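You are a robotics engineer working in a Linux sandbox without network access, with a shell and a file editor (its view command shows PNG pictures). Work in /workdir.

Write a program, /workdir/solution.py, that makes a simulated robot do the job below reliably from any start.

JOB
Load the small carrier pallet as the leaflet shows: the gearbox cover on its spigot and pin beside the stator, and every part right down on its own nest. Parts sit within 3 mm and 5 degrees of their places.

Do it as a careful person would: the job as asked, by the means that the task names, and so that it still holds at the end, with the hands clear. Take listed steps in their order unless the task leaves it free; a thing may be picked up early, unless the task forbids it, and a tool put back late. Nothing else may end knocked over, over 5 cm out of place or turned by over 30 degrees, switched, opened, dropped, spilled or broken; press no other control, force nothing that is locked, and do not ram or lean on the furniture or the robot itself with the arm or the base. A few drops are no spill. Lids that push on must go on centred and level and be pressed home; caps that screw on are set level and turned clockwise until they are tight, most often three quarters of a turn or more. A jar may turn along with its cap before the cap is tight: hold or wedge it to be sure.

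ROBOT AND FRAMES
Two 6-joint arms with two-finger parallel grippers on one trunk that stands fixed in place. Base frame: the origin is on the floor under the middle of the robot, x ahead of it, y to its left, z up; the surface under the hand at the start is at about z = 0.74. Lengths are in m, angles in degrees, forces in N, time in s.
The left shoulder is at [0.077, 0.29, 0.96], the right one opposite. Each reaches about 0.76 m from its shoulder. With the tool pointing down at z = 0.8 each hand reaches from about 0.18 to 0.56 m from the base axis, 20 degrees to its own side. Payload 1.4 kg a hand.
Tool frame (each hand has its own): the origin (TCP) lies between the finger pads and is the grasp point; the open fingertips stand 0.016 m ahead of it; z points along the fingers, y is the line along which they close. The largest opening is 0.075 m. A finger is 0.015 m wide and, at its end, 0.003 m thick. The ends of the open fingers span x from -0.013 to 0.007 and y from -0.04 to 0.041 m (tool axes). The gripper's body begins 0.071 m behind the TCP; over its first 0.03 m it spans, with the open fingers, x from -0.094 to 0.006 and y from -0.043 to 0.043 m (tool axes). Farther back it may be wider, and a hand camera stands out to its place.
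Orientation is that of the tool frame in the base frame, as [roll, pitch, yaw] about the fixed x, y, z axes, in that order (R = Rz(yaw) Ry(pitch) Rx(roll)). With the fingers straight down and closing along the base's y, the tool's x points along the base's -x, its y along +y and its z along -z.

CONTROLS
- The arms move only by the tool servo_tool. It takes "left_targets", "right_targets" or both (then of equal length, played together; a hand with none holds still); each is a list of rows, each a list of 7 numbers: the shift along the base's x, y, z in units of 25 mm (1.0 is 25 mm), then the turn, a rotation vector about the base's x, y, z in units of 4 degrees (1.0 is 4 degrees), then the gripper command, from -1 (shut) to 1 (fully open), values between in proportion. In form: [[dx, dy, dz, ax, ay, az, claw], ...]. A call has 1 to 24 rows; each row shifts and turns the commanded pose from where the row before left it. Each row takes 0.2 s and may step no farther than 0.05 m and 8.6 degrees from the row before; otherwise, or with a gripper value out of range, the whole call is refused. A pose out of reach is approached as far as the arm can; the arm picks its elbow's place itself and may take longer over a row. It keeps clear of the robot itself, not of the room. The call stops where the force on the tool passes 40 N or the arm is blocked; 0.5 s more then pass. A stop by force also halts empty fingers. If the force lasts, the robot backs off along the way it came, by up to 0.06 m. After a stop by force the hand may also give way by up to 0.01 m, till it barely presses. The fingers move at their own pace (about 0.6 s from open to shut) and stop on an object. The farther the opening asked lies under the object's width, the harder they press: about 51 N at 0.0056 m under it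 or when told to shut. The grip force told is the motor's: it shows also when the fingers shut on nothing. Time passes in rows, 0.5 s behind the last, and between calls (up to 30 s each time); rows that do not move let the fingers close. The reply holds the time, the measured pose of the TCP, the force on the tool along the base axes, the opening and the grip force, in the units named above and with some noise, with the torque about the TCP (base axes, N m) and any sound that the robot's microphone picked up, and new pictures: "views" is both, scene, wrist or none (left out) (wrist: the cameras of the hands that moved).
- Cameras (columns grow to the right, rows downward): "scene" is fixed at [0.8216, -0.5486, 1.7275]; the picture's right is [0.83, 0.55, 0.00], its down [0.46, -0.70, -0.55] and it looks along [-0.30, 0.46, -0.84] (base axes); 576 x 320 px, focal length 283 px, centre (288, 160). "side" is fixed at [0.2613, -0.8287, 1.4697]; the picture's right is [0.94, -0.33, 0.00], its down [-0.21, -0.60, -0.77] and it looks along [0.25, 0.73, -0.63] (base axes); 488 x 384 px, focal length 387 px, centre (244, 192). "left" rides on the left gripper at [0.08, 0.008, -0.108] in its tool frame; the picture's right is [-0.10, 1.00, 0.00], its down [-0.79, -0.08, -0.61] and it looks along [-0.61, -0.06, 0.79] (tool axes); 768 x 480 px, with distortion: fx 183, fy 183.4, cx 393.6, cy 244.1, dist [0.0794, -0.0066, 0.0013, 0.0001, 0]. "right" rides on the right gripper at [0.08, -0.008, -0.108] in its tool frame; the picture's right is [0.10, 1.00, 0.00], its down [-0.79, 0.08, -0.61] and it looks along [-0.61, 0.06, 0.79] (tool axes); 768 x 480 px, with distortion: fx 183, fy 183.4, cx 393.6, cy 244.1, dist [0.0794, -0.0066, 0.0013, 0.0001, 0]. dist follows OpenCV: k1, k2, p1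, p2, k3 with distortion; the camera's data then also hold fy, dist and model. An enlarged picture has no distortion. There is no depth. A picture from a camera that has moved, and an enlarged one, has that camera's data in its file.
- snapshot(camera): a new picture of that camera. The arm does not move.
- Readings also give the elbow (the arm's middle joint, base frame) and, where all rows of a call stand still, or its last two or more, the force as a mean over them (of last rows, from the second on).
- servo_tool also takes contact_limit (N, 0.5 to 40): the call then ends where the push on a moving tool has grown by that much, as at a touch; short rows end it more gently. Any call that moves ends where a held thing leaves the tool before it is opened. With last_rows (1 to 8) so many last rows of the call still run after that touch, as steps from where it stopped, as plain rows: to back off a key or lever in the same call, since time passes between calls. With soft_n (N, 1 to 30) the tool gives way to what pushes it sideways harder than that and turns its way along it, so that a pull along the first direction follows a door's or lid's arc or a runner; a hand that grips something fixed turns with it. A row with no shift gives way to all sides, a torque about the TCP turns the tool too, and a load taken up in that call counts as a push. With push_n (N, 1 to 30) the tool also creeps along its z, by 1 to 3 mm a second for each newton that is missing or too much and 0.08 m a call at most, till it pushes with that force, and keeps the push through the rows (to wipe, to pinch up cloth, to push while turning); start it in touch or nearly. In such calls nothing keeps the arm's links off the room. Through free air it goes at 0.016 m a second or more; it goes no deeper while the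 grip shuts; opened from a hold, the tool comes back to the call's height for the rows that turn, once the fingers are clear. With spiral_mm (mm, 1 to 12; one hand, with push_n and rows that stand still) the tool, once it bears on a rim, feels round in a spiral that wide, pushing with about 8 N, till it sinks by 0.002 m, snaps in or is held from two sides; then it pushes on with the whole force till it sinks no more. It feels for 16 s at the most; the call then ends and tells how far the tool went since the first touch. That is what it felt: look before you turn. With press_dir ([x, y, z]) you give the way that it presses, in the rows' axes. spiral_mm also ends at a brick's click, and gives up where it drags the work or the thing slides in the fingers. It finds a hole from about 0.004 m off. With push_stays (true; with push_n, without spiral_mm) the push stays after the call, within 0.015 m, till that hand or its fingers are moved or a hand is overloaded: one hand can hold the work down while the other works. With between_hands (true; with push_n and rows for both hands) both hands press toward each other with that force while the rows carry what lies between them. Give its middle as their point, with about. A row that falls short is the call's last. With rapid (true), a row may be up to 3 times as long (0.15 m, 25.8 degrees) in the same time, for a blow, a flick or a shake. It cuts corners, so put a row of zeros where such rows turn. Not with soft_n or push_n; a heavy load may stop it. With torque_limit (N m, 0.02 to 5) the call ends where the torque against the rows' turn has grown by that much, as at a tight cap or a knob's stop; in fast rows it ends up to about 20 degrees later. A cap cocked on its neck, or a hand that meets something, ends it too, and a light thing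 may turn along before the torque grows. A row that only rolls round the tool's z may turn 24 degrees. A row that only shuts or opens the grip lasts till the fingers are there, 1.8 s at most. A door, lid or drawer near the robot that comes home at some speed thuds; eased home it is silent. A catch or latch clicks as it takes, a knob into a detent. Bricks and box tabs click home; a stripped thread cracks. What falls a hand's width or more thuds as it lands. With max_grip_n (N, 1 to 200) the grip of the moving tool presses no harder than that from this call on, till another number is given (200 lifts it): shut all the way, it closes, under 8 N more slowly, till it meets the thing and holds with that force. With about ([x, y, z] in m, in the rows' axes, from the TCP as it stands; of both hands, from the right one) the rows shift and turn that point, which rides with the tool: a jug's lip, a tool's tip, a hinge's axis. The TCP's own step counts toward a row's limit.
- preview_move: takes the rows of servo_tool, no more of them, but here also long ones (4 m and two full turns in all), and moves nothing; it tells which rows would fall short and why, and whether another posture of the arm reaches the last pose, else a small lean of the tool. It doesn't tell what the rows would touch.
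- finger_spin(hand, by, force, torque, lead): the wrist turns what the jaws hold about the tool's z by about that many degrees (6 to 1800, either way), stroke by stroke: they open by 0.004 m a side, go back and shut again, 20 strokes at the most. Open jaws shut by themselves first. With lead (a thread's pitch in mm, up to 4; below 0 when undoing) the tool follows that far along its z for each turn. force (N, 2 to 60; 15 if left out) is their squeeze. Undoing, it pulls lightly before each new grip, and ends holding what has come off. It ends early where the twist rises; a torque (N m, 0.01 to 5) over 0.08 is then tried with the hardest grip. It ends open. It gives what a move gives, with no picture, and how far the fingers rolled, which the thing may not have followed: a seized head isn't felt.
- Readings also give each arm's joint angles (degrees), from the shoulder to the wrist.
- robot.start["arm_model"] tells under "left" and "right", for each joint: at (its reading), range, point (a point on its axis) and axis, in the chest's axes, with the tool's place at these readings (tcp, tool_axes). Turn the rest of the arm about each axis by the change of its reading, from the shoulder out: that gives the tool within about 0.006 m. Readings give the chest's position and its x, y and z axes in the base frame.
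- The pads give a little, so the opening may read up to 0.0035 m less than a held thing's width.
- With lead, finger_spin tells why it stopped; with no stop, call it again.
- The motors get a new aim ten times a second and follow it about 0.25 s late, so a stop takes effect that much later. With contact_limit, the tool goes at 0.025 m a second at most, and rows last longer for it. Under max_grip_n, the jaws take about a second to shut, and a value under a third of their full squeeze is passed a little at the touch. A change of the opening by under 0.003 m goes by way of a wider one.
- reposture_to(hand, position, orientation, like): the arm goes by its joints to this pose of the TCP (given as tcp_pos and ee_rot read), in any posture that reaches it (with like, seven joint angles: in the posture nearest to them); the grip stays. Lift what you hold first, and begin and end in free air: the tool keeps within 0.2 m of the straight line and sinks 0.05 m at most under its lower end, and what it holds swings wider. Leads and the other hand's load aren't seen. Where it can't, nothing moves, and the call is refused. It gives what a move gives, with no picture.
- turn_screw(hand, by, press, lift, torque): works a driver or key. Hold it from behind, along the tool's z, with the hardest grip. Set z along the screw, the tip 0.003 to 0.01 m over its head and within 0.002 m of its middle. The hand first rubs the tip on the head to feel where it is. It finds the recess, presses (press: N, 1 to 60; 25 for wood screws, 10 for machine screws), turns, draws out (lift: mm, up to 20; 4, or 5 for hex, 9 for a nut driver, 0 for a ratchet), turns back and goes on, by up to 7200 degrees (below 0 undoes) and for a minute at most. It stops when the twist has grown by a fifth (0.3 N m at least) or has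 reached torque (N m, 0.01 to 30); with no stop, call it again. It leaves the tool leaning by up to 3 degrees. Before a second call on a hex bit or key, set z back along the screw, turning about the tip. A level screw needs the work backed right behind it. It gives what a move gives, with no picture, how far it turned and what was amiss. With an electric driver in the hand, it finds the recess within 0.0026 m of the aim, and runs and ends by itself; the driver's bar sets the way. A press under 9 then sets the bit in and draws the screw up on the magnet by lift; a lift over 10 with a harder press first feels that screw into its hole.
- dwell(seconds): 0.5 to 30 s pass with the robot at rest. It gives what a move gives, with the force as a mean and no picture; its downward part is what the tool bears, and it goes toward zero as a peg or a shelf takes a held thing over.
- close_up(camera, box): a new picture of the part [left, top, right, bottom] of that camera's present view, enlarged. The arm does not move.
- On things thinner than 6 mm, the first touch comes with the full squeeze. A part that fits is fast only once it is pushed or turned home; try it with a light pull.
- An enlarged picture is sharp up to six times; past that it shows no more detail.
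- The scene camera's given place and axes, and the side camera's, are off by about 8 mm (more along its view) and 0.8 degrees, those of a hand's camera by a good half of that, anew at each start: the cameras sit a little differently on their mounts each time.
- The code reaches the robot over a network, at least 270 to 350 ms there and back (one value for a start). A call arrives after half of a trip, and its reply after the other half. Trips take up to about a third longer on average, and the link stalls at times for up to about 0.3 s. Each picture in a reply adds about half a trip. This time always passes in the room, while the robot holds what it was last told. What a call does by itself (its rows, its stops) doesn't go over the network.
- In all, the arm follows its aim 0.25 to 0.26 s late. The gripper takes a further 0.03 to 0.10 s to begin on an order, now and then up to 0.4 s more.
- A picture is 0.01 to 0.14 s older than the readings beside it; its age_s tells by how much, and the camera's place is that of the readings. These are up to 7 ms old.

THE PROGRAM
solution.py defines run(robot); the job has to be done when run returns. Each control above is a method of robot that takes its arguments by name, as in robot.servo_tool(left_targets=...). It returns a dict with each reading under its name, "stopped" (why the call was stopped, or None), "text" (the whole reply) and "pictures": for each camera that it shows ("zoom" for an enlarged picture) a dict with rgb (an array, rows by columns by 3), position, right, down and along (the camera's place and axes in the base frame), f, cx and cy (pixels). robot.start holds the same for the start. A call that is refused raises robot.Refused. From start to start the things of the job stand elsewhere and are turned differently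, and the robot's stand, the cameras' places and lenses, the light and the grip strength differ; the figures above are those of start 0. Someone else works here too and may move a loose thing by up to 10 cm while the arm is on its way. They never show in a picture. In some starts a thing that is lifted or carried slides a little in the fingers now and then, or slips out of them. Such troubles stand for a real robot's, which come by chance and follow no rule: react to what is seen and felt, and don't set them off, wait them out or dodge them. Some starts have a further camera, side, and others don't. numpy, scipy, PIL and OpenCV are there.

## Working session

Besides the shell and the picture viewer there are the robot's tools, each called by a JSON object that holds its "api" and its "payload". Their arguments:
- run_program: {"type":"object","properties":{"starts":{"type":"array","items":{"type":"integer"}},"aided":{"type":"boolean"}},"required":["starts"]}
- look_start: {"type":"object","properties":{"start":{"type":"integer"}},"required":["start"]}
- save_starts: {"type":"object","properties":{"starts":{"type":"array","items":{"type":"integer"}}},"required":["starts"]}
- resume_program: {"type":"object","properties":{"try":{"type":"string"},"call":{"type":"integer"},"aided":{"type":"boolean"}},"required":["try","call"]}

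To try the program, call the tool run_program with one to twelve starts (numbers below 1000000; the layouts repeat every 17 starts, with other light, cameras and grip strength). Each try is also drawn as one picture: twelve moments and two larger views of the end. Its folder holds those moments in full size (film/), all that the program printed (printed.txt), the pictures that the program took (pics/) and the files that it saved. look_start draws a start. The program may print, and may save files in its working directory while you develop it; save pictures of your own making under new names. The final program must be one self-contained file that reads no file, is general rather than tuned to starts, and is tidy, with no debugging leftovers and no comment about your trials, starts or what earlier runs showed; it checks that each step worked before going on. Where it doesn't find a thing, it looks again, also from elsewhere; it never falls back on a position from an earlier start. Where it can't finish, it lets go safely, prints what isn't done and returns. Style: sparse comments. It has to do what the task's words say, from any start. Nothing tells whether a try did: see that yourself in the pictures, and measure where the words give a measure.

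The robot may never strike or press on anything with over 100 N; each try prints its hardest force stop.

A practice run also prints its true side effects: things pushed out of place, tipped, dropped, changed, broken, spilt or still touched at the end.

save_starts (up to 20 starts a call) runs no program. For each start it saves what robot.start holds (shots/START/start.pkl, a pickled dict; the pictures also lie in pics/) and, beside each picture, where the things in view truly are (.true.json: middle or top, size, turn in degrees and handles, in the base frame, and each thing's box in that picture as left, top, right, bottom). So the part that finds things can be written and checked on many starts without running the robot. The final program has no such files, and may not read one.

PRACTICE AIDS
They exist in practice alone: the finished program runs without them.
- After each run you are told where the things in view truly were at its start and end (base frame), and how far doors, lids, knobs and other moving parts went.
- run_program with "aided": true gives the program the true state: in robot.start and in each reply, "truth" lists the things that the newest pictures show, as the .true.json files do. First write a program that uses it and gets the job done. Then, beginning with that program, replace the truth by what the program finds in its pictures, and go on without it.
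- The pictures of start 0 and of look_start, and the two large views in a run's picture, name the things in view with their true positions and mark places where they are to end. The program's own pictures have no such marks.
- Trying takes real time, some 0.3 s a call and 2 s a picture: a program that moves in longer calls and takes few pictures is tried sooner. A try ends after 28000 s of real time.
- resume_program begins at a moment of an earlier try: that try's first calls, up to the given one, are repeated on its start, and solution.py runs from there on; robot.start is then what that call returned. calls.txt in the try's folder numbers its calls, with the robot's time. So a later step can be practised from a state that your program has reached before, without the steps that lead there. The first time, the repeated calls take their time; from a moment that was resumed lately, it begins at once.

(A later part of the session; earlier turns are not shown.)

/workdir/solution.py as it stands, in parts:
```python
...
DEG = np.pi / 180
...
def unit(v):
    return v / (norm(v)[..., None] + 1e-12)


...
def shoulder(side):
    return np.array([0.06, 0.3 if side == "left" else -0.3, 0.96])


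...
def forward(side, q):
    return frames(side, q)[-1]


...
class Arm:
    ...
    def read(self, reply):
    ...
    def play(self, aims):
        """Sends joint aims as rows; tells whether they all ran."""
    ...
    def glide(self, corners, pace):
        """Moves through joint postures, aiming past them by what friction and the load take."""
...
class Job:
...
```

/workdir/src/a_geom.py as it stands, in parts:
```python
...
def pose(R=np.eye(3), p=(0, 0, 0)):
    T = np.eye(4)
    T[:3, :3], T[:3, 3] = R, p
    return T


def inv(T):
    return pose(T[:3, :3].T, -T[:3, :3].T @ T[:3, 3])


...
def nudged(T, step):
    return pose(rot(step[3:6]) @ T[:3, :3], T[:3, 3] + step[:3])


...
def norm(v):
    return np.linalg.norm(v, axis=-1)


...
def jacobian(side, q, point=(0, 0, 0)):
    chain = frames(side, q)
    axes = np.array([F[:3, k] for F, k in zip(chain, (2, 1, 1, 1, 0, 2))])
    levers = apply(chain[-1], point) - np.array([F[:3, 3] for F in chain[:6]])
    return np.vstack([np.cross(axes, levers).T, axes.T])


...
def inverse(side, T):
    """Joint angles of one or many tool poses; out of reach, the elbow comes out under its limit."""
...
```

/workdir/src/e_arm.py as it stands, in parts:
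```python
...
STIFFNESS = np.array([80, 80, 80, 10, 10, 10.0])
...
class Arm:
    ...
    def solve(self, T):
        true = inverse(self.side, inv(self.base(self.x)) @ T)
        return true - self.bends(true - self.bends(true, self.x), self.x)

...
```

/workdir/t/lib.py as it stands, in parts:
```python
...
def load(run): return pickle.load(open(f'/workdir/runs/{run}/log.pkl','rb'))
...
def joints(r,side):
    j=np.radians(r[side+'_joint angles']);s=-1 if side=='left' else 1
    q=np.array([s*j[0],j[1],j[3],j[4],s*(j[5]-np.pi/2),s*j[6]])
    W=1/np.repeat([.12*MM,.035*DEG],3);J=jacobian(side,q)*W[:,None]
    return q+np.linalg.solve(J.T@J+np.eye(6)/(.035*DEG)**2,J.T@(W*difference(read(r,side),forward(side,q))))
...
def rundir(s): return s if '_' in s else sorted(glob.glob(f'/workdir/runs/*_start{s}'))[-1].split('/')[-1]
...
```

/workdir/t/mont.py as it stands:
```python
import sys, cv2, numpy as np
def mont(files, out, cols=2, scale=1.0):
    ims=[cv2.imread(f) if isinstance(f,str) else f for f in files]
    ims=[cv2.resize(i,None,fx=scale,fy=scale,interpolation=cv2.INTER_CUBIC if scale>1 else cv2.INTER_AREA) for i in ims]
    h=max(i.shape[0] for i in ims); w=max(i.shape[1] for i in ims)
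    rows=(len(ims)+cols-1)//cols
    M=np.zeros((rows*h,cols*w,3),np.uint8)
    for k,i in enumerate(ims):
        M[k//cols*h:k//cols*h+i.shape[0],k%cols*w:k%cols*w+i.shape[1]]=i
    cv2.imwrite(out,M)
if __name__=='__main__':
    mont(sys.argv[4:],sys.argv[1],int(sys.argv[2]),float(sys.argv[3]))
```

```bash
cd /workdir && cat t/lib.py t/an11.py t/an14.py; for s in 2 3 6 14; do echo == $s; grep -e STOP runs/014_start$s/out.txt | cut -c1-220 | head -12; done
```

```text
import pickle,glob,sys,time
for _f in sorted(glob.glob('/workdir/src/*.py')): exec(compile(open(_f).read(),_f,'exec'))
np.set_printoptions(precision=3,suppress=True,linewidth=170)
sys.path.insert(0,'/workdir/t')
from mont import mont
def read(r,side): return pose(Rotation.from_euler('xyz',r[side+'_ee_rot'],degrees=True).as_matrix(),r[side+'_tcp_pos'])
def load(run): return pickle.load(open(f'/workdir/runs/{run}/log.pkl','rb'))
def dec(p):
    p=dict(p);p['rgb']=np.ascontiguousarray(cv2.imdecode(np.frombuffer(p['jpg'],np.uint8),1)[...,::-1]);return p
def shots(run):
    out=[];last=None
    for i,(name,k,r,note) in enumerate(load(run)):
        if 'clock' in r: last=r
        for c,p in r['pictures'].items():
            out.append(dict(i=i,cam=k.get('camera',c),zoom=c=='zoom',pic=p,r=last,note=note,run=run,truth=r.get('truth')))
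    return out
def cam(p): 
    U,_,V=np.linalg.svd(np.c_[p['right'],p['down'],p['along']]);return pose(U@V,p['position'])
def ortho(p,T,c,z,half=(0.22,0.18),res=0.0005):
    ys,xs=np.meshgrid(np.arange(half[0],-half[0],-res),np.arange(half[1],-half[1],-res))
    P=apply(inv(T),np.stack([xs+c[0],ys+c[1],np.full_like(xs,z)],-1))
    im=cv2.remap(p['rgb'],(P[...,0]/P[...,2]*p['f']+p['cx']-.5).astype('f4'),(P[...,1]/P[...,2]*p['f']+p['cy']-.5).astype('f4'),cv2.INTER_CUBIC)[...,::-1].copy()
    return im
def draw(v,items,scale=1,im=None):
    if im is None: im=cv2.resize(v.rgb[...,::-1].astype(np.uint8),None,fx=scale,fy=scale,interpolation=cv2.INTER_CUBIC)
    for it in items:
        _,uv,n=v.outline(it[0],it[1]);col=it[2] if len(it)>2 else (0,0,255)
        for p in uv: cv2.circle(im,tuple((((p+.5)*scale-.5)*16).astype(int)),12,col,-1,cv2.LINE_AA,4)
    return im
def text(im,s,y=16):
    cv2.putText(im,s,(4,y),0,0.5,(0,0,0),3);cv2.putText(im,s,(4,y),0,0.5,(0,255,255),1);return im
class FixedN:
    "evaluate a shape builder with the sample counts frozen"
def bundle(views,poses,build,par,free,sig=2.0,reach=5,iters=3,posecov=None,verbose=True,parsig=3.0):
    "views: list of View; poses: object poses; build(par)->Shape"
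    par={k:v+(np.random.uniform(.01,.03) if k in free else 0) for k,v in par.items()}
    for it in range(iters):
        sh=build(par);alts=[]
        for k in free:
            for e in(1e-5,-1e-5):
                a=build({**par,k:par[k]+e})
                if len(a.points)==len(sh.points) and len(a.sides)==len(sh.sides): break
            alts.append((a,e))
        H=np.eye(len(free))/parsig**2;g=np.zeros(len(free));ms=[]
        for i,v in enumerate(views):
            f=v.refine(sh,poses[i],spread(10,3) if posecov is None else posecov,reach=max(reach,2.5));poses[i]=f.T;ms.append(f.match)
            P,uv,n=v.outline(sh,f.T);keep=v.kept
            if len(P)<20: continue
            M=np.einsum('ni,nij->nj',n,v.motion(P,f.T[:3,3]));eye=apply(inv(f.T),v.T[:3,3]);P0=sh.edges(eye)[0][keep]
            Ml=M[:,:3]@f.T[:3,:3]
            B=np.stack([((a.edges(eye)[0][keep]-P0)/e*Ml).sum(1) for a,e in alts],1)
            off,w=v.peaks(uv,n,int(reach));like=w*np.exp(-.5*(off/sig)**2);sh_=like/(like.sum(1,keepdims=True)+.3);W=sh_.sum(1);y=(sh_*off).sum(1)
            A=np.c_[M,B];HH=(A.T*W)@A;gg=A.T@y
            K=HH[6:,:6]@np.linalg.inv(HH[:6,:6]+np.linalg.inv(spread(10,3) if posecov is None else posecov))
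            H+=HH[6:,6:]-K@HH[:6,6:];g+=gg[6:]-K@gg[:6]
        d=np.linalg.solve(H,g)*1.3
        for k,x in zip(free,d): par[k]+=x
        if verbose: print('match %.3f min %.2f step %.2f'%(np.mean(ms),np.min(ms),abs(d).max()),end=' | ')
    if verbose: print()
    return par,np.array(ms)
def mkview(s,thr=62):
    v=View(dec(s['pic']))
    dark=cv2.morphologyEx((cv2.GaussianBlur(v.rgb.max(-1),None,2)<thr).astype('u1'),cv2.MORPH_OPEN,np.ones((21,21)))
    v.free*=1-cv2.dilate(dark,np.ones((15,15)));return v
def joints(r,side):
    j=np.radians(r[side+'_joint angles']);s=-1 if side=='left' else 1
    q=np.array([s*j[0],j[1],j[3],j[4],s*(j[5]-np.pi/2),s*j[6]])
    W=1/np.repeat([.12*MM,.035*DEG],3);J=jacobian(side,q)*W[:,None]
    return q+np.linalg.solve(J.T@J+np.eye(6)/(.035*DEG)**2,J.T@(W*difference(read(r,side),forward(side,q))))
def plot(series,w=500,h=250,step=1.0):
    im=np.full((h,w,3),255,np.uint8);A=np.array(series);lo,hi=A.min(),A.max()+1e-9
    Y=lambda y:(h-5-(y-lo)/(hi-lo)*(h-10))
    for g in np.arange(np.ceil(lo/step)*step,hi,step): cv2.line(im,(0,int(Y(g))),(w,int(Y(g))),(215,215,215))
    for s,c in zip(A,[(200,0,0),(0,0,220),(0,150,0),(0,0,0)]): cv2.polylines(im,[np.c_[np.linspace(2,w-2,len(s)),Y(s)].astype(np.int32)],False,c,1,cv2.LINE_AA)
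    return cv2.rectangle(im,(0,0),(w-1,h-1),0)
def last(n=1): return [d.split('/')[-1] for d in sorted(glob.glob('/workdir/runs/*'))[-n:]]
def scatter(sets,xr,yr,w=260,h=230,step=1):
    im=np.full((h,w,3),255,np.uint8);X=lambda x:int((x-xr[0])/(xr[1]-xr[0])*w);Y=lambda y:int(h-(y-yr[0])/(yr[1]-yr[0])*h)
    for g in np.arange(np.ceil(xr[0]/step)*step,xr[1],step): cv2.line(im,(X(g),0),(X(g),h),(220,220,220) if abs(g)>1e-9 else (90,90,90))
    for g in np.arange(np.ceil(yr[0]/step)*step,yr[1],step): cv2.line(im,(0,Y(g)),(w,Y(g)),(220,220,220) if abs(g)>1e-9 else (90,90,90))
    for (x,y),c in zip(sets,[(200,0,0),(0,0,220),(0,150,0),(0,0,0)]):
        for a,b in zip(x,y): cv2.circle(im,(X(a),Y(b)),1,c,-1)
    return cv2.rectangle(im,(0,0),(w-1,h-1),0)
THINGS={t.name:t for t in kit()+[Thing("pallet", pallet_shape()),Thing("rack", rack_shape(), period=180)]}
def extras(run):
    L=load(run);E=pickle.load(open(f'/workdir/runs/{run}/extras.pkl','rb'))
    for e in E: e['pic']=L[e['call']][2]['pictures']['zoom'];e['truth']=L[e['call']][2].get('truth');e['run']=run
    return E
def xview(e):
    v=View(dec(e['pic']),e['C']);v.free=cv2.imdecode(np.frombuffer(e['free'],'u1'),0).astype('f4');v.q=e['q']
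    v.others=[(THINGS[n].shape,T) for n,T in e.get('others',[]) if n in THINGS];return v
def rundir(s): return s if '_' in s else sorted(glob.glob(f'/workdir/runs/*_start{s}'))[-1].split('/')[-1]
def aims(run,side):
    L=load(run);C=read(L[0][2],side);o=[]
    for i,(n,k,r,_) in enumerate(L):
        if side+'_targets' in k and n=='servo_tool':
            for row in np.array(k[side+'_targets']): C=nudged(C,row[:6]*np.repeat([.025,4*DEG],3))
            if r['stopped']: C=read(r,side)
            o.append((i,inverse(side,C),joints(r,side),np.r_[r[side+'_force'],r[side+'_moment']],r))
    return o
exec(open('/workdir/t/lib.py').read())
np.set_printoptions(precision=2)
r=rundir(sys.argv[1]);side=sys.argv[2];a,b=map(int,sys.argv[3:5])
L=load(r);C=read(L[0][2],side);prev=None
for i,(n,k,R,_) in enumerate(L):
    if n!='servo_tool': continue
    rows=k.get(side+'_targets',[])
    for row in np.array(rows): C=nudged(C,row[:6]*np.repeat([.025,4*DEG],3))
    if R['stopped']: C=read(R,side)
    if not len(rows): continue
    q=joints(R,side);W=np.r_[R[side+'_force'],R[side+'_moment']];tau=-jacobian(side,q).T@W
    if a<=i<=b: print(i,len(rows),'aim-q',(inverse(side,C)-q)/DEG,'tau/k',tau/STIFFNESS/DEG,'dq',(q-prev)/DEG,'F',W[:3].round(0))
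    prev=q
exec(open('/workdir/t/lib.py').read())
np.set_printoptions(precision=1)
seen=0
for r in sys.argv[1:]:
  r=rundir(r);L=load(r)
  for side in('left','right'):
    C=read(L[0][2],side);M=C;clk=0;dirty=False
    for i,(n,k,R,_) in enumerate(L):
        if n!='servo_tool': continue
        rows=k.get(side+'_targets',[]);C0=C;mx=0
        for row in np.array(rows): C=nudged(C,row[:6]*np.repeat([.025,4*DEG],3))
        M1=read(R,side);lag=difference(C,M1)
        if len(rows):
            if 'out of reach' in R['text'] and seen<2: print(r,i,R['text'][:420]);seen+=1
            if not dirty and (R['stopped'] or norm(lag[:3])>.072 or 'out of reach' in R['text']): print(r,i,len(rows),'lag %.0f %.1f'%(norm(lag[:3])/MM,norm(lag[3:])/DEG),'cmd %.0f'%(norm(difference(C,C0)[:3])/MM),'moved',difference(M1,M)[:3]/MM,(inverse(side,C)-joints(R,side))/DEG,'q3 %.0f'%(joints(R,side)[2]/DEG),'dt %.1f'%(R['clock']-clk),(R['stopped'] or '')[11:50],'OOR'*('out of reach' in R['text']))
        if R['stopped'] or 'out of reach' in R['text']: C=read(R,side);dirty=True
        M=M1;clk=R['clock']
== 2
STOP None [2.5 81.8 17.2 32.2 -10.8 -8. ]
STOP stopped in row 2 (left hand): the force on the tool passed its limit at 40 N (the readings are from after the stop); the commanded pose is now the measured one [-0.7 59.5 67.7 19.3 -30.7 -34.3]
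STOP stopped in row 2 (left hand): the force on the tool passed its limit at 40 N (the readings are from after the stop); the commanded pose is now the measured one [-0.5 60.1 66.2 20.7 -30.3 -34.4]
STOP None [-17.7 78.1 17.9 51.3 -3.1 -4.2]
STOP stopped in row 2 (left hand): the arm was blocked; the commanded pose is now the measured one [-17.7 74. 25.2 42.1 -3.1 -3.5]
STOP stopped in row 2 (left hand): the force on the tool passed its limit at 40 N (the readings are from after the stop); the commanded pose is now the measured one [-17.7 75.7 23.1 42.1 -4. -4.3]
STOP None [-17.7 77.2 17. 43.7 -3.8 -4.3]
STOP stopped in row 7 (right hand): the arm was blocked; the commanded pose is now the measured one [-5.7 79.4 28.3 27.4 18.4 11.4]
STOP stopped in row 4 (right hand): the arm was blocked; the commanded pose is now the measured one [-5.7 78.2 23.3 35.9 18.3 11. ]
STOP None [-5.6 83.9 20.6 26.3 18.4 11.4]
STOP stopped in row 2 (right hand): the arm was blocked; the commanded pose is now the measured one [-5.6 85.1 19.9 27.7 18.5 12. ]
STOP stopped in row 2 (right hand): the arm was blocked; the commanded pose is now the measured one [-6.1 84.1 19.8 25.5 18.1 11.6]
== 3
STOP None [-2.2 77.9 22.6 32. -8.2 -3.6]
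STOP None [-2.2 76. 14.7 32.8 -8.3 -3.9]
STOP stopped in row 2 (right hand): the force on the tool passed its limit at 40 N (the readings are from after the stop); the commanded pose is now the measured one [-6.3 71.4 47.4 12.7 8.3 12.9]
STOP stopped in row 2 (right hand): the force on the tool passed its limit at 40 N (the readings are from after the stop); the commanded pose is now the measured one [-6.7 80.5 30.3 22.7 7.6 12.3]
STOP stopped in row 2 (right hand): the held thing left the tool; the commanded pose is now the measured one [-6.4 72.5 29.3 25. 7.9 13.1]
STOP None [-3.5 79.6 20.5 34.3 -12.9 -9.3]
STOP stopped in row 7 (right hand): the arm was blocked; the commanded pose is now the measured one [-3. 69.7 46.9 18.5 -10.1 -6.1]
== 6
STOP stopped in row 20 (right hand): the force on the tool passed its limit at 40 N (the readings are from after the stop); the commanded pose is now the measured one [-6.9 73.7 29.8 38.8 -11.4 -17.9]
STOP stopped in row 2 (right hand): the force on the tool passed its limit at 40 N (the readings are from after the stop); the commanded pose is now the measured one [-6.9 71.1 30.8 39.1 -11.4 -17.9]
STOP stopped in row 3 (right hand): the force on the tool passed its limit at 40 N (the readings are from after the stop); the commanded pose is now the measured one [-6.9 68.2 30.3 37.9 -11.7 -17.9]
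STOP stopped in row 2 (right hand): the force on the tool passed its limit at 40 N (the readings are from after the stop); the commanded pose is now the measured one [-7.5 67.9 48.9 21.3 -14.9 -22.3]
STOP stopped in row 7 (right hand): the arm was blocked; the commanded pose is now the measured one [-7.5 71.3 39.3 31.4 -14.6 -22.5]
STOP stopped in row 4 (right hand): the force on the tool passed its limit at 40 N (the readings are from after the stop); the commanded pose is now the measured one [-7.5 75.5 28.6 29.8 -14.4 -22.5]
STOP stopped in row 2 (right hand): the force on the tool passed its limit at 40 N (the readings are from after the stop); the commanded pose is now the measured one [-7.5 74.6 29.8 32.4 -14.4 -22.5]
STOP stopped in row 2 (right hand): the force on the tool passed its limit at 40 N (the readings are from after the stop); the commanded pose is now the measured one [-7.5 72.7 29.5 30.6 -14.4 -22.5]
== 14
STOP stopped in row 7 (right hand): the arm was blocked; the commanded pose is now the measured one [5. 70.7 44.4 25.5 -13.6 -9.8]
```

```bash
cd /workdir && cat > t/exp15.py <<'E'


def run(robot):
    job = Job(robot); arm = job.arms[1]; job.arm = arm
    def st(tag):
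        print(tag, 'aim', arm.aim / DEG, 'q', arm.motors / DEG, 'aim-q', (arm.aim - arm.motors) / DEG)
    def pv(tag, rows=None):
        r = robot.preview_move(right_targets=rows or [[0, 0, 0, 0, 0, 0, 1]])
        print(tag, 'PREVIEW', r['text'], {k: v for k, v in r.items() if k not in ('text', 'pictures', 'truth')})
    def probe(tag):
        # symmetric dither to find the commanded pose
        a = arm.aim.copy(); o = []
        for s in 1, -1:
            arm.play([a + s * 4 * DEG, a + s * 4 * DEG, a + s * 3 * DEG, a + s * 2 * DEG, a + s * DEG, a]); o.append(arm.motors)
        print(tag, 'probe', (np.mean(o, 0) - a) / DEG, (o[0] - o[1]) / DEG / 2)
    pv('start')
    q0 = np.array([-30, 30, 60, 50, 0, 0]) * DEG
    arm.glide([q0], 0.03); st('moved'); pv('moved'); probe('a')
    pv('far', [[12, 0, 0, 0, 0, 0, 1]])
    q1 = np.array([-30, 55, 25, 40, 0, 0]) * DEG
    arm.glide([q1], 0.03); st('ext'); probe('b')
    d = forward('right', arm.aim)[:3, 3] - shoulder('right'); d = unit(d)
    r = robot.servo_tool(right_targets=[[*d, 0, 0, 0, 1]] * 2); arm.read(r); print(r['text'][:400], r['stopped']); st('beyond'); pv('beyond')
    r = robot.servo_tool(right_targets=[[*-d, 0, 0, 0, 1]] * 2); arm.read(r); print(r['text'][:100], r['stopped']); st('back')
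    probe('c')
    arm.glide([q0], 0.03); probe('d')
    for q in q0 + np.array([10, 5, 5, 5, 5, 10]) * DEG, None:
        q = arm.motors if q is None else q
        T = forward('right', q); c = r['clock']
        r = robot.reposture_to(hand='right', position=T[:3, 3].tolist(), orientation=Rotation.from_matrix(T[:3, :3]).as_euler('xyz', degrees=True).tolist())
        print(r['text'][:300]); arm.read(r); arm.aim = q; st('repost'); pv('repost'); probe('e')
    # a deliberate small contact_limit stop
    r = robot.servo_tool(right_targets=[[0, 0, 1, 0, 0, 0, 1]] * 2, contact_limit=0.5); arm.read(r); print(r['text'][:300]); arm.aim = arm.motors; st('stop'); pv('stop'); probe('f')
E
cat src/*.py t/exp15.py t/rec.py > solution.py
```

```text
(no output)
```

{"api": "run_program", "payload": {"starts": [1], "aided": true}}

```text
start 1: the program ran to its end; ended at 47 s after 29 calls; force stops 0; side effects: none; picture: runs/015_start1/film.png
truly, at the start (base frame, m): small gearbox cover middle [0.618, 0.379, 0.763], turned 104.0 degrees; small wound stator middle [0.743, -0.457, 0.762], turned -121.0 degrees; small end shield middle [0.322, 0.156, 0.756], turned 155.0 degrees; small drive gear middle [0.302, -0.239, 0.753], turned -60.0 degrees; pinion shaft middle [0.451, -0.306, 0.77], turned -169.0 degrees; finished rotor middle [0.299, -0.386, 0.782], turned 121.0 degrees; wide sealed bearing middle [0.384, -0.419, 0.747], turned 50.0 degrees; narrow sealed bearing middle [0.458, -0.424, 0.745], turned -124.0 degrees; small carrier pallet middle [0.57, -0.05, 0.766], turned -90.0 degrees
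truly, at the end (base frame, m): small gearbox cover middle [0.618, 0.379, 0.763], turned 104.0 degrees; small wound stator middle [0.743, -0.457, 0.762], turned -121.0 degrees; small end shield middle [0.322, 0.156, 0.756], turned 155.0 degrees; small drive gear middle [0.302, -0.239, 0.753], turned -60.0 degrees; pinion shaft middle [0.451, -0.306, 0.77], turned -169.0 degrees; finished rotor middle [0.299, -0.386, 0.782], turned 121.0 degrees; wide sealed bearing middle [0.384, -0.419, 0.747], turned 50.0 degrees; narrow sealed bearing middle [0.458, -0.424, 0.745], turned -124.0 degrees; small carrier pallet middle [0.57, -0.05, 0.766], turned -90.0 degrees; tape measure middle [0.885, -0.58, 0.773], turned -70.0 degrees
n reach': ''}
f probe [ 0.1  0.6  0.4 -0.3  0.1  0.1] [0.4 1.5 1.5 1.  1.4 1.1]
```

```bash
cd /workdir && cat runs/015_start1/out.txt | cut -c1-700
```

```text
start PREVIEW every row is in reach {'stopped': None, 'every row is in reach': ''}
moved aim [-30.6 30.8 58.3 48.6 0.4 -0.8] q [-30.1 28.9 60.4 49.8 0.2 0.2] aim-q [-0.5 1.9 -2.1 -1.2 0.2 -1. ]
moved PREVIEW every row is in reach {'stopped': None, 'every row is in reach': ''}
a probe [-0.1 0.4 0.4 0. -0. -0. ] [0.4 1.5 1.5 1.4 1.3 1.1]
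far PREVIEW right hand would fall short: row 1 (row 1: the arm can't take that pose from this posture; short by 0.246 m and 0.0 degrees; no clear posture reaches the last pose from here) {'stopped': None, 'right hand would fall short': "row 1 (row 1: the arm can't take that pose from this posture; short by 0.246 m and 0.0 degrees; no clear posture reaches the last pose from here)"}
ext aim [-29.7 56. 23.3 38.5 0.6 0.8] q [-30.2 55. 23.4 40.2 -0.7 -0.4] aim-q [0.6 1. -0.1 -1.7 1.3 1.2]
b probe [-0.1 -0.9 1.6 -1.3 -0.1 -0.1] [0.4 0.9 -1.4 1.3 1.3 1.1]
clock: 17.0
left_tcp_pos: [0.3172, 0.0919, 0.9649]
left_ee_rot: [-179.5, -0.6, 179.1]
left_force: [-0.2, 0.0, 0.0]
left_moment: [-0.02, -0.01, -0.01]
left_width: 0.075
left_grip_force: 0.0
left_joint angles: [34.3, 21.2, 0.0, 83.0, 76.1, 89.2, 33.4]
left_elbow: [0.155, 0.235, 1.2059]
right_tcp_pos: [0.6342, -0.6325, 1.0754]
right_ee_rot: [179.9, 64.4, 150.5]
right_force: [-6.7, 4.1, -2.0]
right_mo None
beyond aim [-29.7 56. 23.3 38.5 0.6 0.8] q [-30.2 57.2 19.2 39.3 -0.7 -0.3] aim-q [0.6 -1.2 4.1 -0.7 1.3 1.1]
beyond PREVIEW every row is in reach {'stopped': None, 'every row is in reach': ''}
clock: 18.8
left_tcp_pos: [0.3172, 0.0919, 0.9649]
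left_ee_rot: [-179.5, -0.6, 179.1]
left_force: [0 None
back aim [-29.7 56. 23.3 38.5 0.6 0.8] q [-30.2 36. 61. 23.2 -0.7 -0.3] aim-q [0.6 20. -37.7 15.3 1.3 1.1]
c probe [-0. -21.6 40.2 -18.4 -0. -0.2] [0.4 1.9 0.3 1.7 1.3 1.1]
d probe [0.2 -12.8 19.9 -6.7 0.3 0.1] [0.4 1.4 1.1 1.4 1.3 1.2]
clock: 30.6
left_tcp_pos: [0.3172, 0.092, 0.9649]
left_ee_rot: [-179.5, -0.6, 179.1]
left_force: [-0.5, 0.7, 0.1]
left_moment: [-0.07, -0.02, 0.02]
left_width: 0.075
left_grip_force: 0.1
left_joint angles: [34.3, 21.2, 0.0, 83.0, 76.1, 89.2, 33.4]
left_elbow: [0.155, 0.235, 1.2059]
right_tcp_pos: [0
repost aim [-20. 35. 65. 55. 5. 10.] q [-19.7 34.5 67.4 52.9 3.2 8.2] aim-q [-0.3 0.5 -2.4 2.1 1.8 1.8]
repost PREVIEW every row is in reach {'stopped': None, 'every row is in reach': ''}
e probe [0. 0.5 0.3 -0.2 0.1 0. ] [0.4 1.8 1. 1.5 1.3 1. ]
clock: 36.2
left_tcp_pos: [0.3172, 0.0919, 0.9649]
left_ee_rot: [-179.5, -0.6, 179.1]
left_force: [-0.4, -0.7, -0.3]
left_moment: [-0.02, -0.01, -0.03]
left_width: 0.075
left_grip_force: 0.0
left_joint angles: [34.3, 21.1, 0.0, 83.0, 76.1, 89.2, 33.4]
left_elbow: [0.155, 0.235, 1.2059]
right_tcp_pos
repost aim [-20.3 33.7 64.4 53.4 3.8 9. ] q [-20.4 33.6 64.4 53.4 3.9 9.2] aim-q [0. 0.1 -0. -0. -0.1 -0.2]
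repost PREVIEW every row is in reach {'stopped': None, 'every row is in reach': ''}
e probe [0. 0.2 0.2 0. 0. 0. ] [0.3 1.8 0.7 1.6 1.2 0.8]
clock: 42.1
left_tcp_pos: [0.3172, 0.0919, 0.9649]
left_ee_rot: [-179.5, -0.6, 179.1]
left_force: [0.4, 0.3, -0.1]
left_moment: [0.0, 0.01, 0.02]
left_width: 0.075
left_grip_force: 0.0
left_joint angles: [34.3, 21.1, 0.0, 83.0, 76.1, 89.2, 33.4]
left_elbow: [0.155, 0.235, 1.2059]
right_tcp_pos: [0.5
stop aim [-20.7 32.1 63.9 52.5 2.6 8.3] q [-20.7 32.1 63.9 52.5 2.6 8.3] aim-q [0. 0. 0. 0. 0. 0.]
stop PREVIEW every row is in reach {'stopped': None, 'every row is in reach': ''}
f probe [0.1 0.6 0.4 -0.3 0.1 0.1] [0.4 1.5 1.5 1. 1.4 1.1]
cpu 0
```

```bash
cd /workdir && cat > t/an15.py <<'E'
exec(open('/workdir/t/lib.py').read())
np.set_printoptions(precision=1)
L=load('015_start1')
for i,(n,k,R,_) in enumerate(L):
    if 'reach' in R['text'] and n=='servo_tool': print(i,[l for l in R['text'].split('\n') if 'reach' in l])
    if n=='reposture_to': print(R['clock']-L[i-1][2]['clock'],R['text'].split('chest')[-1][-200:])
D=[]
for r in ['013_start12','013_start14','014_start14','014_start2','014_start3','014_start6','015_start1']:
  L=load(r)
  for side in('left','right'):
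    C=read(L[0][2],side)
    for i,(n,k,R,_) in enumerate(L):
        if n!='servo_tool': continue
        if R['stopped'] or 'out of reach' in R['text']: break
        rows=k.get(side+'_targets',[])
        for row in np.array(rows): C=nudged(C,row[:6]*np.repeat([.025,4*DEG],3))
        if len(rows):
            q=joints(R,side);D.append((q,inverse(side,C)-q,np.r_[R[side+'_force'],R[side+'_moment']],jacobian(side,q)))
print(len(D))
for lam in 0,.01,.02,.03,.05,.07,.1:
  for w in 1,:
    e=np.array([-np.linalg.solve(J@J.T+lam**2*np.eye(6),J@(STIFFNESS*d))[:3]-W[:3] for q,d,W,J in D]);q3=np.array([d[0][2] for d in D])/DEG
    print(lam,[(a,int(((q3>a)&(q3<b)).sum()),np.sqrt((e[(q3>a)&(q3<b)]**2).sum(1).mean()).round(1)) for a,b in((0,25),(25,35),(35,45),(45,60),(60,180))])
print([(a,np.percentile([norm(d[2][:3]) for d,x in zip(D,q3) if a<x<b],[50,100])) for a,b in((0,25),(25,35),(35,45),(45,60),(60,180))])
E
python3 t/an15.py; grep -v -e tap -e down runs/014_start6/out.txt | grep -n -e plan -e STOP -e hooked -e pulled -e settle -e ': ' | cut -c1-210 | head -24
```

```text
10 ['right hand out of reach, approached as far as the arm can: row 1 (row 1: the arm is stretched; short by 0.024 m and 0.0 degrees)']
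1.3000000000000007  axes: [[1.0, 0.0001, 0.0], [-0.0001, 1.0, -0.0001], [0.0, 0.0001, 1.0]]
1.0  axes: [[1.0, 0.0, 0.0], [0.0, 1.0, 0.0], [0.0, 0.0, 1.0]]
1194
0 [(0, 7, np.float64(402.8)), (25, 6, np.float64(144.7)), (35, 135, np.float64(73.6)), (45, 540, np.float64(53.5)), (60, 506, np.float64(27.4))]
0.01 [(0, 7, np.float64(236.2)), (25, 6, np.float64(125.3)), (35, 135, np.float64(70.5)), (45, 540, np.float64(52.3)), (60, 506, np.float64(27.1))]
0.02 [(0, 7, np.float64(112.7)), (25, 6, np.float64(90.0)), (35, 135, np.float64(62.4)), (45, 540, np.float64(49.1)), (60, 506, np.float64(26.2))]
0.03 [(0, 7, np.float64(62.4)), (25, 6, np.float64(61.8)), (35, 135, np.float64(52.5)), (45, 540, np.float64(44.5)), (60, 506, np.float64(24.8))]
0.05 [(0, 7, np.float64(27.7)), (25, 6, np.float64(31.8)), (35, 135, np.float64(34.7)), (45, 540, np.float64(34.7)), (60, 506, np.float64(21.4))]
0.07 [(0, 7, np.float64(16.9)), (25, 6, np.float64(19.9)), (35, 135, np.float64(23.0)), (45, 540, np.float64(26.7)), (60, 506, np.float64(17.9))]
0.1 [(0, 7, np.float64(11.2)), (25, 6, np.float64(14.1)), (35, 135, np.float64(14.2)), (45, 540, np.float64(18.8)), (60, 506, np.float64(13.8))]
[(0, array([6.5, 9.1])), (25, array([14.7, 16.4])), (35, array([ 8.3, 40.2])), (45, array([ 6.6, 17.5])), (60, array([ 5.4, 15.3]))]
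54:plan cover 3.4/2.3 here 0.9 left tilt 40 [0. 40.] [69. 105. 38. 0.] [-7. 66. 48. 37. -34. -49.] [-20. 64. 45. 32. 17. 22.]
66:plan stator 3.6/3.1 here 1.5 right tilt 40 [42.5 26. ] [69. -105. 27. 0.] [-7. 69. 46. 19. -12. -18.] [21. 52. 73. 9. 10. 9.]
70:  settle 12 [4.2 -0. 8.7 0.1 -0.6 -0.2]
71:stator: the fingers do not get round it
72:STOP stopped in row 20 (right hand): the force on the tool passed its limit at 40 N (the readings are from after the stop); the commanded pose is now the measured one [-6.9 73.7 29.8 38.8 -11.4 -17.9]
73:STOP stopped in row 2 (right hand): the force on the tool passed its limit at 40 N (the readings are from after the stop); the commanded pose is now the measured one [-6.9 71.1 30.8 39.1 -11.4 -17.9]
74:plan stator 3.8/3.3 here 1.8 right tilt 40 [42.5 26. ] [69. -105. 27. 0.] [-8. 74. 37. 25. -15. -23.] [20. 51. 75. 7. 6. 5.]
75:STOP stopped in row 3 (right hand): the force on the tool passed its limit at 40 N (the readings are from after the stop); the commanded pose is now the measured one [-6.9 68.2 30.3 37.9 -11.7 -17.9]
77:  settle 12 [2.9 -0.4 3.7 0.2 3.2 0.5]
79:  settle 12 [-0.8 0.3 -8.1 0.2 3.9 0.4]
82:  settle 12 [-0.8 -0.2 -8. 0.1 3.1 0.6]
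83:stator: the fingers do not get round it
84:plan stator 3.7/3.2 here 1.7 right tilt 40 [42.5 26. ] [69. -105. 27. 0.] [-8. 72. 41. 23. -15. -23.] [20. 51. 75. 7. 6. 5.]
86:  settle 12 [-0.1 -0.5 -5.4 0.3 3.7 0.3]
88:  settle 12 [0.1 0.2 -5.2 0.4 3.1 0.3]
91:  settle 12 [-1.5 0.6 -10.6 0.3 3.1 0.5]
92:stator: the fingers do not get round it
93:plan stator 3.7/3.2 here 1.7 right tilt 40 [42.5 26. ] [69. -105. 27. 0.] [-8. 72. 41. 23. -15. -23.] [20. 51. 75. 7. 6. 5.]
95:  settle 12 [-3.6 -0.1 -9.6 0.1 3.6 0.4]
98:  settle 12 [-1.9 0.3 -6.6 0.4 3. 0.2]
99:stator: the fingers do not get round it
100:plan stator 3.7/3.2 here 1.7 right tilt 40 [42.5 26. ] [69. -105. 27. 0.] [-8. 72. 40. 24. -15. -23.] [20. 51. 75. 7. 6. 5.]
102:  settle 12 [-0.4 0.5 -5.7 0.5 3.3 0.2]
104:  settle 12 [10.6 -1. 12.4 0.1 0.5 0.1]
```

```bash
cd /workdir && sed -i 's/for lam in 0,.01,.02,.03,.05,.07,.1:/for lam in .1,.15,.2,.3:/' t/an15.py && python3 t/an15.py | tail -5 | sed 's/np.float64//g'; awk '/plan stator/{c++} c==1' runs/014_start6/out.txt | cut -c1-150 | head -40
```

```text
0.1 [(0, 7, (11.2)), (25, 6, (14.1)), (35, 135, (14.2)), (45, 540, (18.8)), (60, 506, (13.8))]
0.15 [(0, 7, (8.4)), (25, 6, (12.4)), (35, 135, (9.9)), (45, 540, (12.7)), (60, 506, (9.9))]
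0.2 [(0, 7, (7.5)), (25, 6, (12.3)), (35, 135, (9.4)), (45, 540, (10.4)), (60, 506, (8.0))]
0.3 [(0, 7, (6.7)), (25, 6, (12.3)), (35, 135, (9.7)), (45, 540, (9.0)), (60, 506, (6.7))]
[(0, array([6.5, 9.1])), (25, array([14.7, 16.4])), (35, array([ 8.3, 40.2])), (45, array([ 6.6, 17.5])), (60, array([ 5.4, 15.3]))]
plan stator 3.6/3.1 here 1.5 right tilt 40 [42.5 26. ] [69. -105. 27. 0.] [-7. 69. 46. 19. -12. -18.] [21. 52. 73. 9. 10. 9.]
  #145 sight stator m0.84 n483 [6.8 -0.3 -0.5 0.1 0.1 -0.1] truth [723. -399.] 0 -82.0 0
      tap [-0.1 0.5 0.3 1.5 0. -0. ] [-0. 0.8 -0.6 2.1 -0. -0. ] [-0.1 0.7 0.3 0.4 0.5 0.6]
  #148 sight stator m0.75 n488 [2.3 -1. 1.2 0.1 -0. -0.1] truth [723. -399.] 0 -82.0 0
  slid [-4.4 -0.1 -10.1 0.2 1.2 0. ]
      tap [-0.1 0.7 0.2 0.5 -0. -0. ] [-0. 1. 1.4 -0.5 -0.2 -0.3] [-0.1 0.5 0.8 0.2 0.5 0.6]
      tap [-0.1 -0.7 -0.1 0. 0. 0. ] [0. -1.3 0.1 -0.2 0. 0. ] [-0. 0.7 0.3 0.4 0.5 0.6]
      tap [-0.1 0.4 0. 0. 0. 0. ] [-0.1 -0.2 1.2 -0.3 -0. -0. ] [0. 0.3 0.8 0.4 0.5 0.6]
      tap [0. 0.2 -0.1 -0.5 0. 0. ] [0. 0.4 -0.3 -0.8 0. 0. ] [0. 0.7 0.8 0.4 0.5 0.6]
      tap [0. -0.1 -0. 0.6 -0. 0. ] [0. -0.4 1.1 0. -0. 0. ] [0. 0.4 0.4 0.7 0.5 0.6]
      tap [0. -0.1 -0.2 -0.3 0. 0. ] [0. 0.2 -2.1 -0.1 -0. -0. ] [0. -0.1 0.4 0.1 0.5 0.6]
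      tap [0. 0.3 0.2 1.4 0. 0. ] [0. -0.4 0.5 1.4 -0. 0. ] [0. 0.4 0.1 1. 0.5 0.6]
      tap [0. 0.7 0. -0.4 0. 0. ] [0. 1.6 -1. -0.3 0. -0. ] [0. 0.9 -0.3 0.2 0.5 0.6]
      tap [0. -0.4 0. 0.6 -0. 0. ] [0. -0.2 0.3 0.3 -0. -0. ] [0. 0.3 -0.3 1. 0.5 0.6]
      tap [0. -0.2 -0. 0.2 0. 0. ] [0. 0.1 -0.2 0.8 0. 0. ] [0. 0.5 -0.3 1.2 0.5 0.6]
      tap [0. -0.2 -0.1 -0.4 -0. 0. ] [0. -0.6 0.3 -1.3 -0. -0. ] [0. 0.9 -0.3 0.3 0.5 0.6]
      tap [0. 0.1 0.1 0.5 0. 0. ] [0. 0.1 1.7 -0.3 0. -0.1] [0. 0.4 -0.4 0.6 0.5 0.6]
  settle 12 [4.2 -0. 8.7 0.1 -0.6 -0.2]
stator: the fingers do not get round it
STOP stopped in row 20 (right hand): the force on the tool passed its limit at 40 N (the readings are from after the stop); the commanded pose is now 
      tap [-0. -3.5 -0.8 -1.4 -0. 0. ] [0. -4.2 -1.8 -2.7 -0. 0.1] [0. 0.4 0.2 -0.3 0.5 0.6]
STOP stopped in row 2 (right hand): the force on the tool passed its limit at 40 N (the readings are from after the stop); the commanded pose is now t
      tap [-0. 0.4 0. 1.5 0. 0. ] [0. 1.5 2.8 3. 0. -0.1] [0. 0.4 -0.3 1. 0.5 0.6]
      tap [-0. -1.8 -0.6 -2.1 -0. 0. ] [0. -3.8 -2.8 -3. -0. -0. ] [0. 0.3 -0.3 -0.7 0.5 0.6]
      tap [-0. 2.1 0.6 1.9 0. 0. ] [0. -0.3 1.3 0.5 0. 0. ] [0. -0.3 -1. 0.6 0.5 0.6]
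      tap [-0. 1.9 0.4 0.9 0. 0. ] [0. 0.3 -0.7 0.1 -0. 0. ] [0. 0.1 -1.1 0.9 0.5 0.6]
```

```bash
cd /workdir && cat > t/an16.py <<'E'
exec(open('/workdir/t/lib.py').read())
np.set_printoptions(precision=1)
r=rundir(sys.argv[1]);side=sys.argv[2];a,b=map(int,sys.argv[3:5])
L=load(r);C=read(L[0][2],side);prev=None
for i,(n,k,R,_) in enumerate(L):
    if n=='reposture_to' and k['hand']==side: C=pose(Rotation.from_euler('xyz',k['orientation'],degrees=True).as_matrix(),k['position'])
    if n!='servo_tool': continue
    rows=k.get(side+'_targets',[]);A=[]
    for row in np.array(rows): C=nudged(C,row[:6]*np.repeat([.025,4*DEG],3));A.append(inverse(side,C))
    if R['stopped']: C=read(R,side)
    if not len(rows): continue
    q=joints(R,side);W=np.r_[R[side+'_force'],R[side+'_moment']];tau=-jacobian(side,q).T@W
    if a<=i<=b: print(i,len(rows),'tap',(A[0]-prev)[1:4]/DEG,'rest',(A[-1]-prev)[1:4]/DEG,'dq',(q-prev)[1:4]/DEG,'aim-q',(A[-1]-q)[1:4]/DEG,'tau/k',(tau/STIFFNESS/DEG)[1:4],'F',W[:3].round(0),'q3 %.0f'%(q[2]/DEG))
    prev=q
E
python3 t/an16.py 6 right 144 163 | sed 's/  */ /g'
```

```text
144 21 tap [-0.5 -1.6 1.2] rest [ 73.5 -53.2 -50.8] dq [ 71.4 -49.8 -50.3] aim-q [ 2.1 -3.4 -0.5] tau/k [ -1.5 -2.6 -19.2] F [-15. 2. -1.] q3 41
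146 7 tap [ 1.6 -2.7 -2.2] rest [ 6.5 -5.1 -3.2] dq [ 4.7 -3.5 -3.2] aim-q [ 1.8 -1.5 0.1] tau/k [ -1.2 -2.2 -17. ] F [-15. 2. 0.] q3 37
147 2 tap [3.8 2.3 4.8] rest [0.2 0.1 1.5] dq [ 0.8 -0.6 2.1] aim-q [-0.6 0.7 -0.6] tau/k [1.2 1.2 7.2] F [ 6. -0. 2.] q3 36
149 7 tap [ 1.1 2.4 -2.6] rest [ 3.8 -0.3 -5.4] dq [ 2.1 0.6 -4. ] aim-q [ 1.6 -1. -1.4] tau/k [ -0.9 -2.1 -16.7] F [-15. 3. 2.] q3 37
150 2 tap [4. 2.5 2.8] rest [0.3 0.1 0.4] dq [ 1. 1.4 -0.5] aim-q [-0.7 -1.3 0.9] tau/k [-0.2 0.1 1.6] F [ 2. 1. -1.] q3 39
151 2 tap [-4.8 -2.4 -0. ] rest [-1.1 -0.4 0.1] dq [-1.3 0.1 -0.2] aim-q [ 0.2 -0.5 0.3] tau/k [ 0.8 1.5 11. ] F [11. -1. -1.] q3 39
152 2 tap [ 3.1 -0.2 -0. ] rest [ 0.1 -0.4 0.1] dq [-0.2 1.2 -0.3] aim-q [ 0.3 -1.6 0.4] tau/k [-0.8 -1. -6.3] F [-5. 2. -0.] q3 40
153 2 tap [ 3.1 -2.8 -2.9] rest [ 0. -0.6 -0.4] dq [ 0.4 -0.3 -0.8] aim-q [-0.4 -0.2 0.5] tau/k [0.5 1.2 9.2] F [ 9. -1. -1.] q3 39
154 2 tap [-3.1 -0.2 3.5] rest [-0.4 -0.3 0.7] dq [-0.4 1.1 0. ] aim-q [ 0. -1.5 0.7] tau/k [ -0.8 -1.4 -10. ] F [-9. 1. 1.] q3 41
155 2 tap [-2.6 -2.6 -2.1] rest [-0.2 -0.5 0. ] dq [ 0.2 -2.1 -0.1] aim-q [-0.4 1.6 0.1] tau/k [1.1 1.2 7.5] F [ 6. -0. 1.] q3 38
156 2 tap [3.1 1.9 5.3] rest [0.1 0.1 1.6] dq [-0.4 0.5 1.4] aim-q [ 0.5 -0.4 0.2] tau/k [ -1.1 -2.1 -15.5] F [-14. 2. 1.] q3 39
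157 2 tap [ 4.5 -0.2 -2.6] rest [ 0.6 -0.2 -0.2] dq [ 1.6 -1. -0.3] aim-q [-0.9 0.8 0.1] tau/k [0.5 1. 8. ] F [ 7. -2. -1.] q3 38
158 2 tap [-3.7 -0.2 4. ] rest [-0.6 -0.2 0.8] dq [-0.2 0.3 0.3] aim-q [-0.4 -0.5 0.5] tau/k [-0. 0.3 2.9] F [ 3. 0. -1.] q3 38
159 2 tap [-3.4 -0.2 3. ] rest [-0.5 -0.2 0.4] dq [ 0.1 -0.2 0.8] aim-q [-0.7 -0.1 -0.3] tau/k [0.5 1. 7.5] F [ 7. -1. -1.] q3 38
160 2 tap [-3.9 -1.7 -2.8] rest [-0.6 -0.4 -0.4] dq [-0.6 0.3 -1.3] aim-q [-0. -0.7 0.9] tau/k [-0.3 -0.3 -1.7] F [-1. 1. -0.] q3 38
161 2 tap [2.6 1.1 3.3] rest [-0.1 -0.3 0.8] dq [ 0.1 1.7 -0.3] aim-q [-0.3 -2. 1.1] tau/k [-1.4 -1.3 -7. ] F [-5. 2. -2.] q3 40
162 24 tap [-2.8 -2.2 2.3] rest [ 3. -23.4 22.3] dq [ -0.1 -10.3 15.8] aim-q [ 3.1 -13.2 6.5] tau/k [-0.6 -0.1 2.6] F [ 4. -0. -2.] q3 30
163 2 tap [-7.9 -3.6 -4.2] rest [-3.9 -1.1 -1.2] dq [-4.2 -1.8 -2.7] aim-q [0.3 0.7 1.5] tau/k [-0.4 0.1 2.9] F [ 4. -1. -1.] q3 28
```

```bash
cd /workdir && cat > t/an17.py <<'E'
exec(open('/workdir/t/lib.py').read())
np.set_printoptions(precision=2)
from scipy.optimize import least_squares
S=[]
for r in [d.split('/')[-1] for d in sorted(glob.glob('runs/*'))][-14:]:
  try: L=load(r)
  except Exception: continue
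  for side in('left','right'):
    C=read(L[0][2],side);seq=[]
    for i,(n,k,R,_) in enumerate(L):
        if n=='reposture_to': break
        if n!='servo_tool': continue
        if R['stopped'] or 'out of reach' in R['text']: break
        rows=k.get(side+'_targets',[]);P=[C]
        for row in np.array(rows): C=nudged(C,row[:6]*np.repeat([.025,4*DEG],3));P.append(C)
        if len(rows):
            q=joints(R,side);seq.append(dict(run=r,i=i,side=side,P=P,q=q,aim=inverse(side,C),W=np.r_[R[side+'_force'],R[side+'_moment']],J=jacobian(side,q),held=R[side+'_grip_force']>10))
    S.append(seq)
pickle.dump(S,open('t/seqs.pkl','wb'))
D=[d for s in S for d in s];print(len(D))
G=[d for d in D if d['q'][2]>70*DEG and not d['held']];print(len(G))
# regress readings on per-joint unit responses
for name,f in [('full',lambda J:np.linalg.inv(J.T)),('pos',lambda J:np.vstack([np.linalg.pinv(J[:3].T),np.zeros((3,6))])),('pos3',lambda J:np.pad(np.linalg.inv(J[:3,:3].T),((0,3),(0,3))))]+[('d%g'%l,lambda J,l=l:np.linalg.solve(J@J.T+l*l*np.eye(6),J)) for l in(.03,.06,.1)]:
    A=np.vstack([np.c_[f(d['J'])[:3]*(d['aim']-d['q']),f(d['J'])[:3]] for d in G]);y=np.hstack([d['W'][:3] for d in G])
    x=np.linalg.lstsq(A,y,rcond=None)[0];print(name,x,(A@x-y).reshape(-1,3).std(0),y.reshape(-1,3).std(0))
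E
python3 t/an17.py
```

```text
1409
209
full [-25.94 -38.52 -15.98  -6.03 -28.36   2.58  -0.68   0.03  -0.19  -0.     0.12   0.66] [2.46 1.61 1.58] [3.43 2.85 2.73]
pos [-32.24 -27.84 -63.39  -9.29  18.71 115.22   0.17  -0.87  -0.57  -1.05   0.3   -0.41] [2.88 1.85 1.99] [3.43 2.85 2.73]
pos3 [-22.25 -26.84 -25.31   0.    -0.    -0.    -0.    -0.61  -0.94   0.     0.     0.  ] [2.62 1.74 2.56] [3.43 2.85 2.73]
d0.03 [-26.64 -40.18 -17.49  -5.98 -28.81   2.65  -0.73   0.03  -0.2    0.01   0.13   0.71] [2.45 1.6  1.57] [3.43 2.85 2.73]
d0.06 [-28.71 -44.55 -21.98  -5.78 -30.12   2.85  -0.87   0.04  -0.22   0.06   0.17   0.84] [2.44 1.58 1.57] [3.43 2.85 2.73]
d0.1 [-33.45 -52.52 -32.36  -5.24 -33.06   3.17  -1.12   0.09  -0.26   0.16   0.26   1.08] [2.43 1.56 1.62] [3.43 2.85 2.73]
```

```bash
cd /workdir && cat > t/an18.py <<'E'
exec(open('/workdir/t/lib.py').read())
np.set_printoptions(precision=1)
S=pickle.load(open('t/seqs.pkl','rb'));R=[]
for s in S:
    for a,b in zip(s,s[1:]):
        if len(b['P'])==3:
            t,r=[inverse(b['side'],P) for P in b['P'][1:]]
            R.append(np.r_[a['q'][2],(a['aim']-a['q'])[1:4],(t-a['q'])[1:4],(r-a['q'])[1:4],(b['q']-a['q'])[1:4],b['held']*DEG]/DEG)
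R=np.array(R);print(len(R))
U=R[(abs(R[:,5]-R[:,8])<.6)&(abs(R[:,4]-R[:,7])>1)]
for a,b in (0,42),(42,48),(48,55),(55,65),(65,180):
    for sg in 1,-1:
        u=U[(U[:,0]>a)&(U[:,0]<b)&(np.sign(U[:,4])==sg)]
        if len(u): print(a,sg,len(u),'dq3',np.percentile(u[:,11],[0,25,50,75,100]))
u=U[U[:,0]<45]
for x in u[:40]: print(x[0].round(),x[1:4],x[4:7],x[7:10],x[10:13],x[13])
E
python3 t/an18.py | sed 's/  */ /g'
```

```text
919
0 1 5 dq3 [-5.1 -1. -0. 0.1 1.2]
0 -1 5 dq3 [-0.2 0.3 0.4 0.6 1.1]
42 1 17 dq3 [-0.5 -0. 0.2 0.2 1.3]
42 -1 11 dq3 [-0.2 -0. -0. 0.1 0.3]
48 1 8 dq3 [-0.4 -0.1 0. 0. 0.1]
48 -1 6 dq3 [-0.5 -0.3 -0.1 0.1 0.1]
55 1 17 dq3 [-0.1 -0. 0. 0.1 0.7]
55 -1 22 dq3 [-0.1 -0. 0. 0.1 0.9]
65 1 22 dq3 [-0.4 -0. 0. 0. 0.2]
65 -1 20 dq3 [-0.1 -0. -0. 0. 0. ]
42.0 [ 2.2 0.3 -1.3] [ 4.3 -0.2 -2.4] [ 0.4 -0.2 -0.2] [ 1.1 0.3 -0.8] 0.0
39.0 [ 0.2 1.1 -1.9] [ 1.6 -0.2 -3.1] [-0.8 0.1 -0.8] [ 0.1 -0. -0.3] 1.0
41.0 [-0.9 -0.9 -0.1] [-4.4 0.3 -2.6] [-1.3 -0.2 -0.6] [-0.7 0.6 -0.5] 1.0
42.0 [-0.8 -0.5 -0.3] [-3.3 0.2 -2.3] [-0.9 -0.3 -0.5] [ 0. -0.1 0. ] 1.0
39.0 [ 2.5 -0.9 0. ] [ 4.1 -0.5 0.2] [ 0.4 -0.5 0.2] [0.8 0.1 0. ] 0.0
43.0 [ 0.2 -1. 1.5] [ 3.5 -0.5 4.1] [ 0.3 -0.8 1.1] [ 0.1 -0.1 1.2] 0.0
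33.0 [ 1.8 1.2 -1.4] [ 4.2 -0.1 -0.1] [ 0.3 -0.1 -0.1] [ 3.6 -5.1 1.9] 0.0
42.0 [-4.3 0.5 -3.4] [-5.6 -1.2 -3.8] [-2. -1. -1.8] [-0.8 0.4 -0.4] 1.0
43.0 [-1.3 -1.4 -1.7] [-4.6 -1.1 -4.2] [-1.4 -1.2 -1.9] [ 0. -0.2 0. ] 1.0
42.0 [-1.4 -1.1 -1.9] [-4.9 -1.2 -4.3] [-1.5 -1.2 -1.9] [-0. 0. -0.1] 1.0
42.0 [-1.5 -1.3 -1.9] [-5.1 -1.2 -4.4] [-1.5 -1.2 -1.9] [-0.1 -0. -0.2] 1.0
43.0 [-1.2 -1.8 -1.5] [-5.2 -1.1 -4.2] [-1.5 -1.3 -2. ] [-0.1 0.1 -0.2] 1.0
39.0 [ 0.2 -0.5 0.3] [ 3.1 -0.2 -0. ] [ 0.1 -0.4 0.1] [-0.2 1.2 -0.3] 0.0
39.0 [-0.4 -0.2 0.5] [-3.1 -0.2 3.5] [-0.4 -0.3 0.7] [-0.4 1.1 0. ] 0.0
39.0 [ 0.5 -0.4 0.2] [ 4.5 -0.2 -2.6] [ 0.6 -0.2 -0.2] [ 1.6 -1. -0.3] 0.0
38.0 [-0.9 0.8 0.1] [-3.7 -0.2 4. ] [-0.6 -0.2 0.8] [-0.2 0.3 0.3] 0.0
38.0 [-0.4 -0.5 0.5] [-3.4 -0.2 3. ] [-0.5 -0.2 0.4] [ 0.1 -0.2 0.8] 0.0
```

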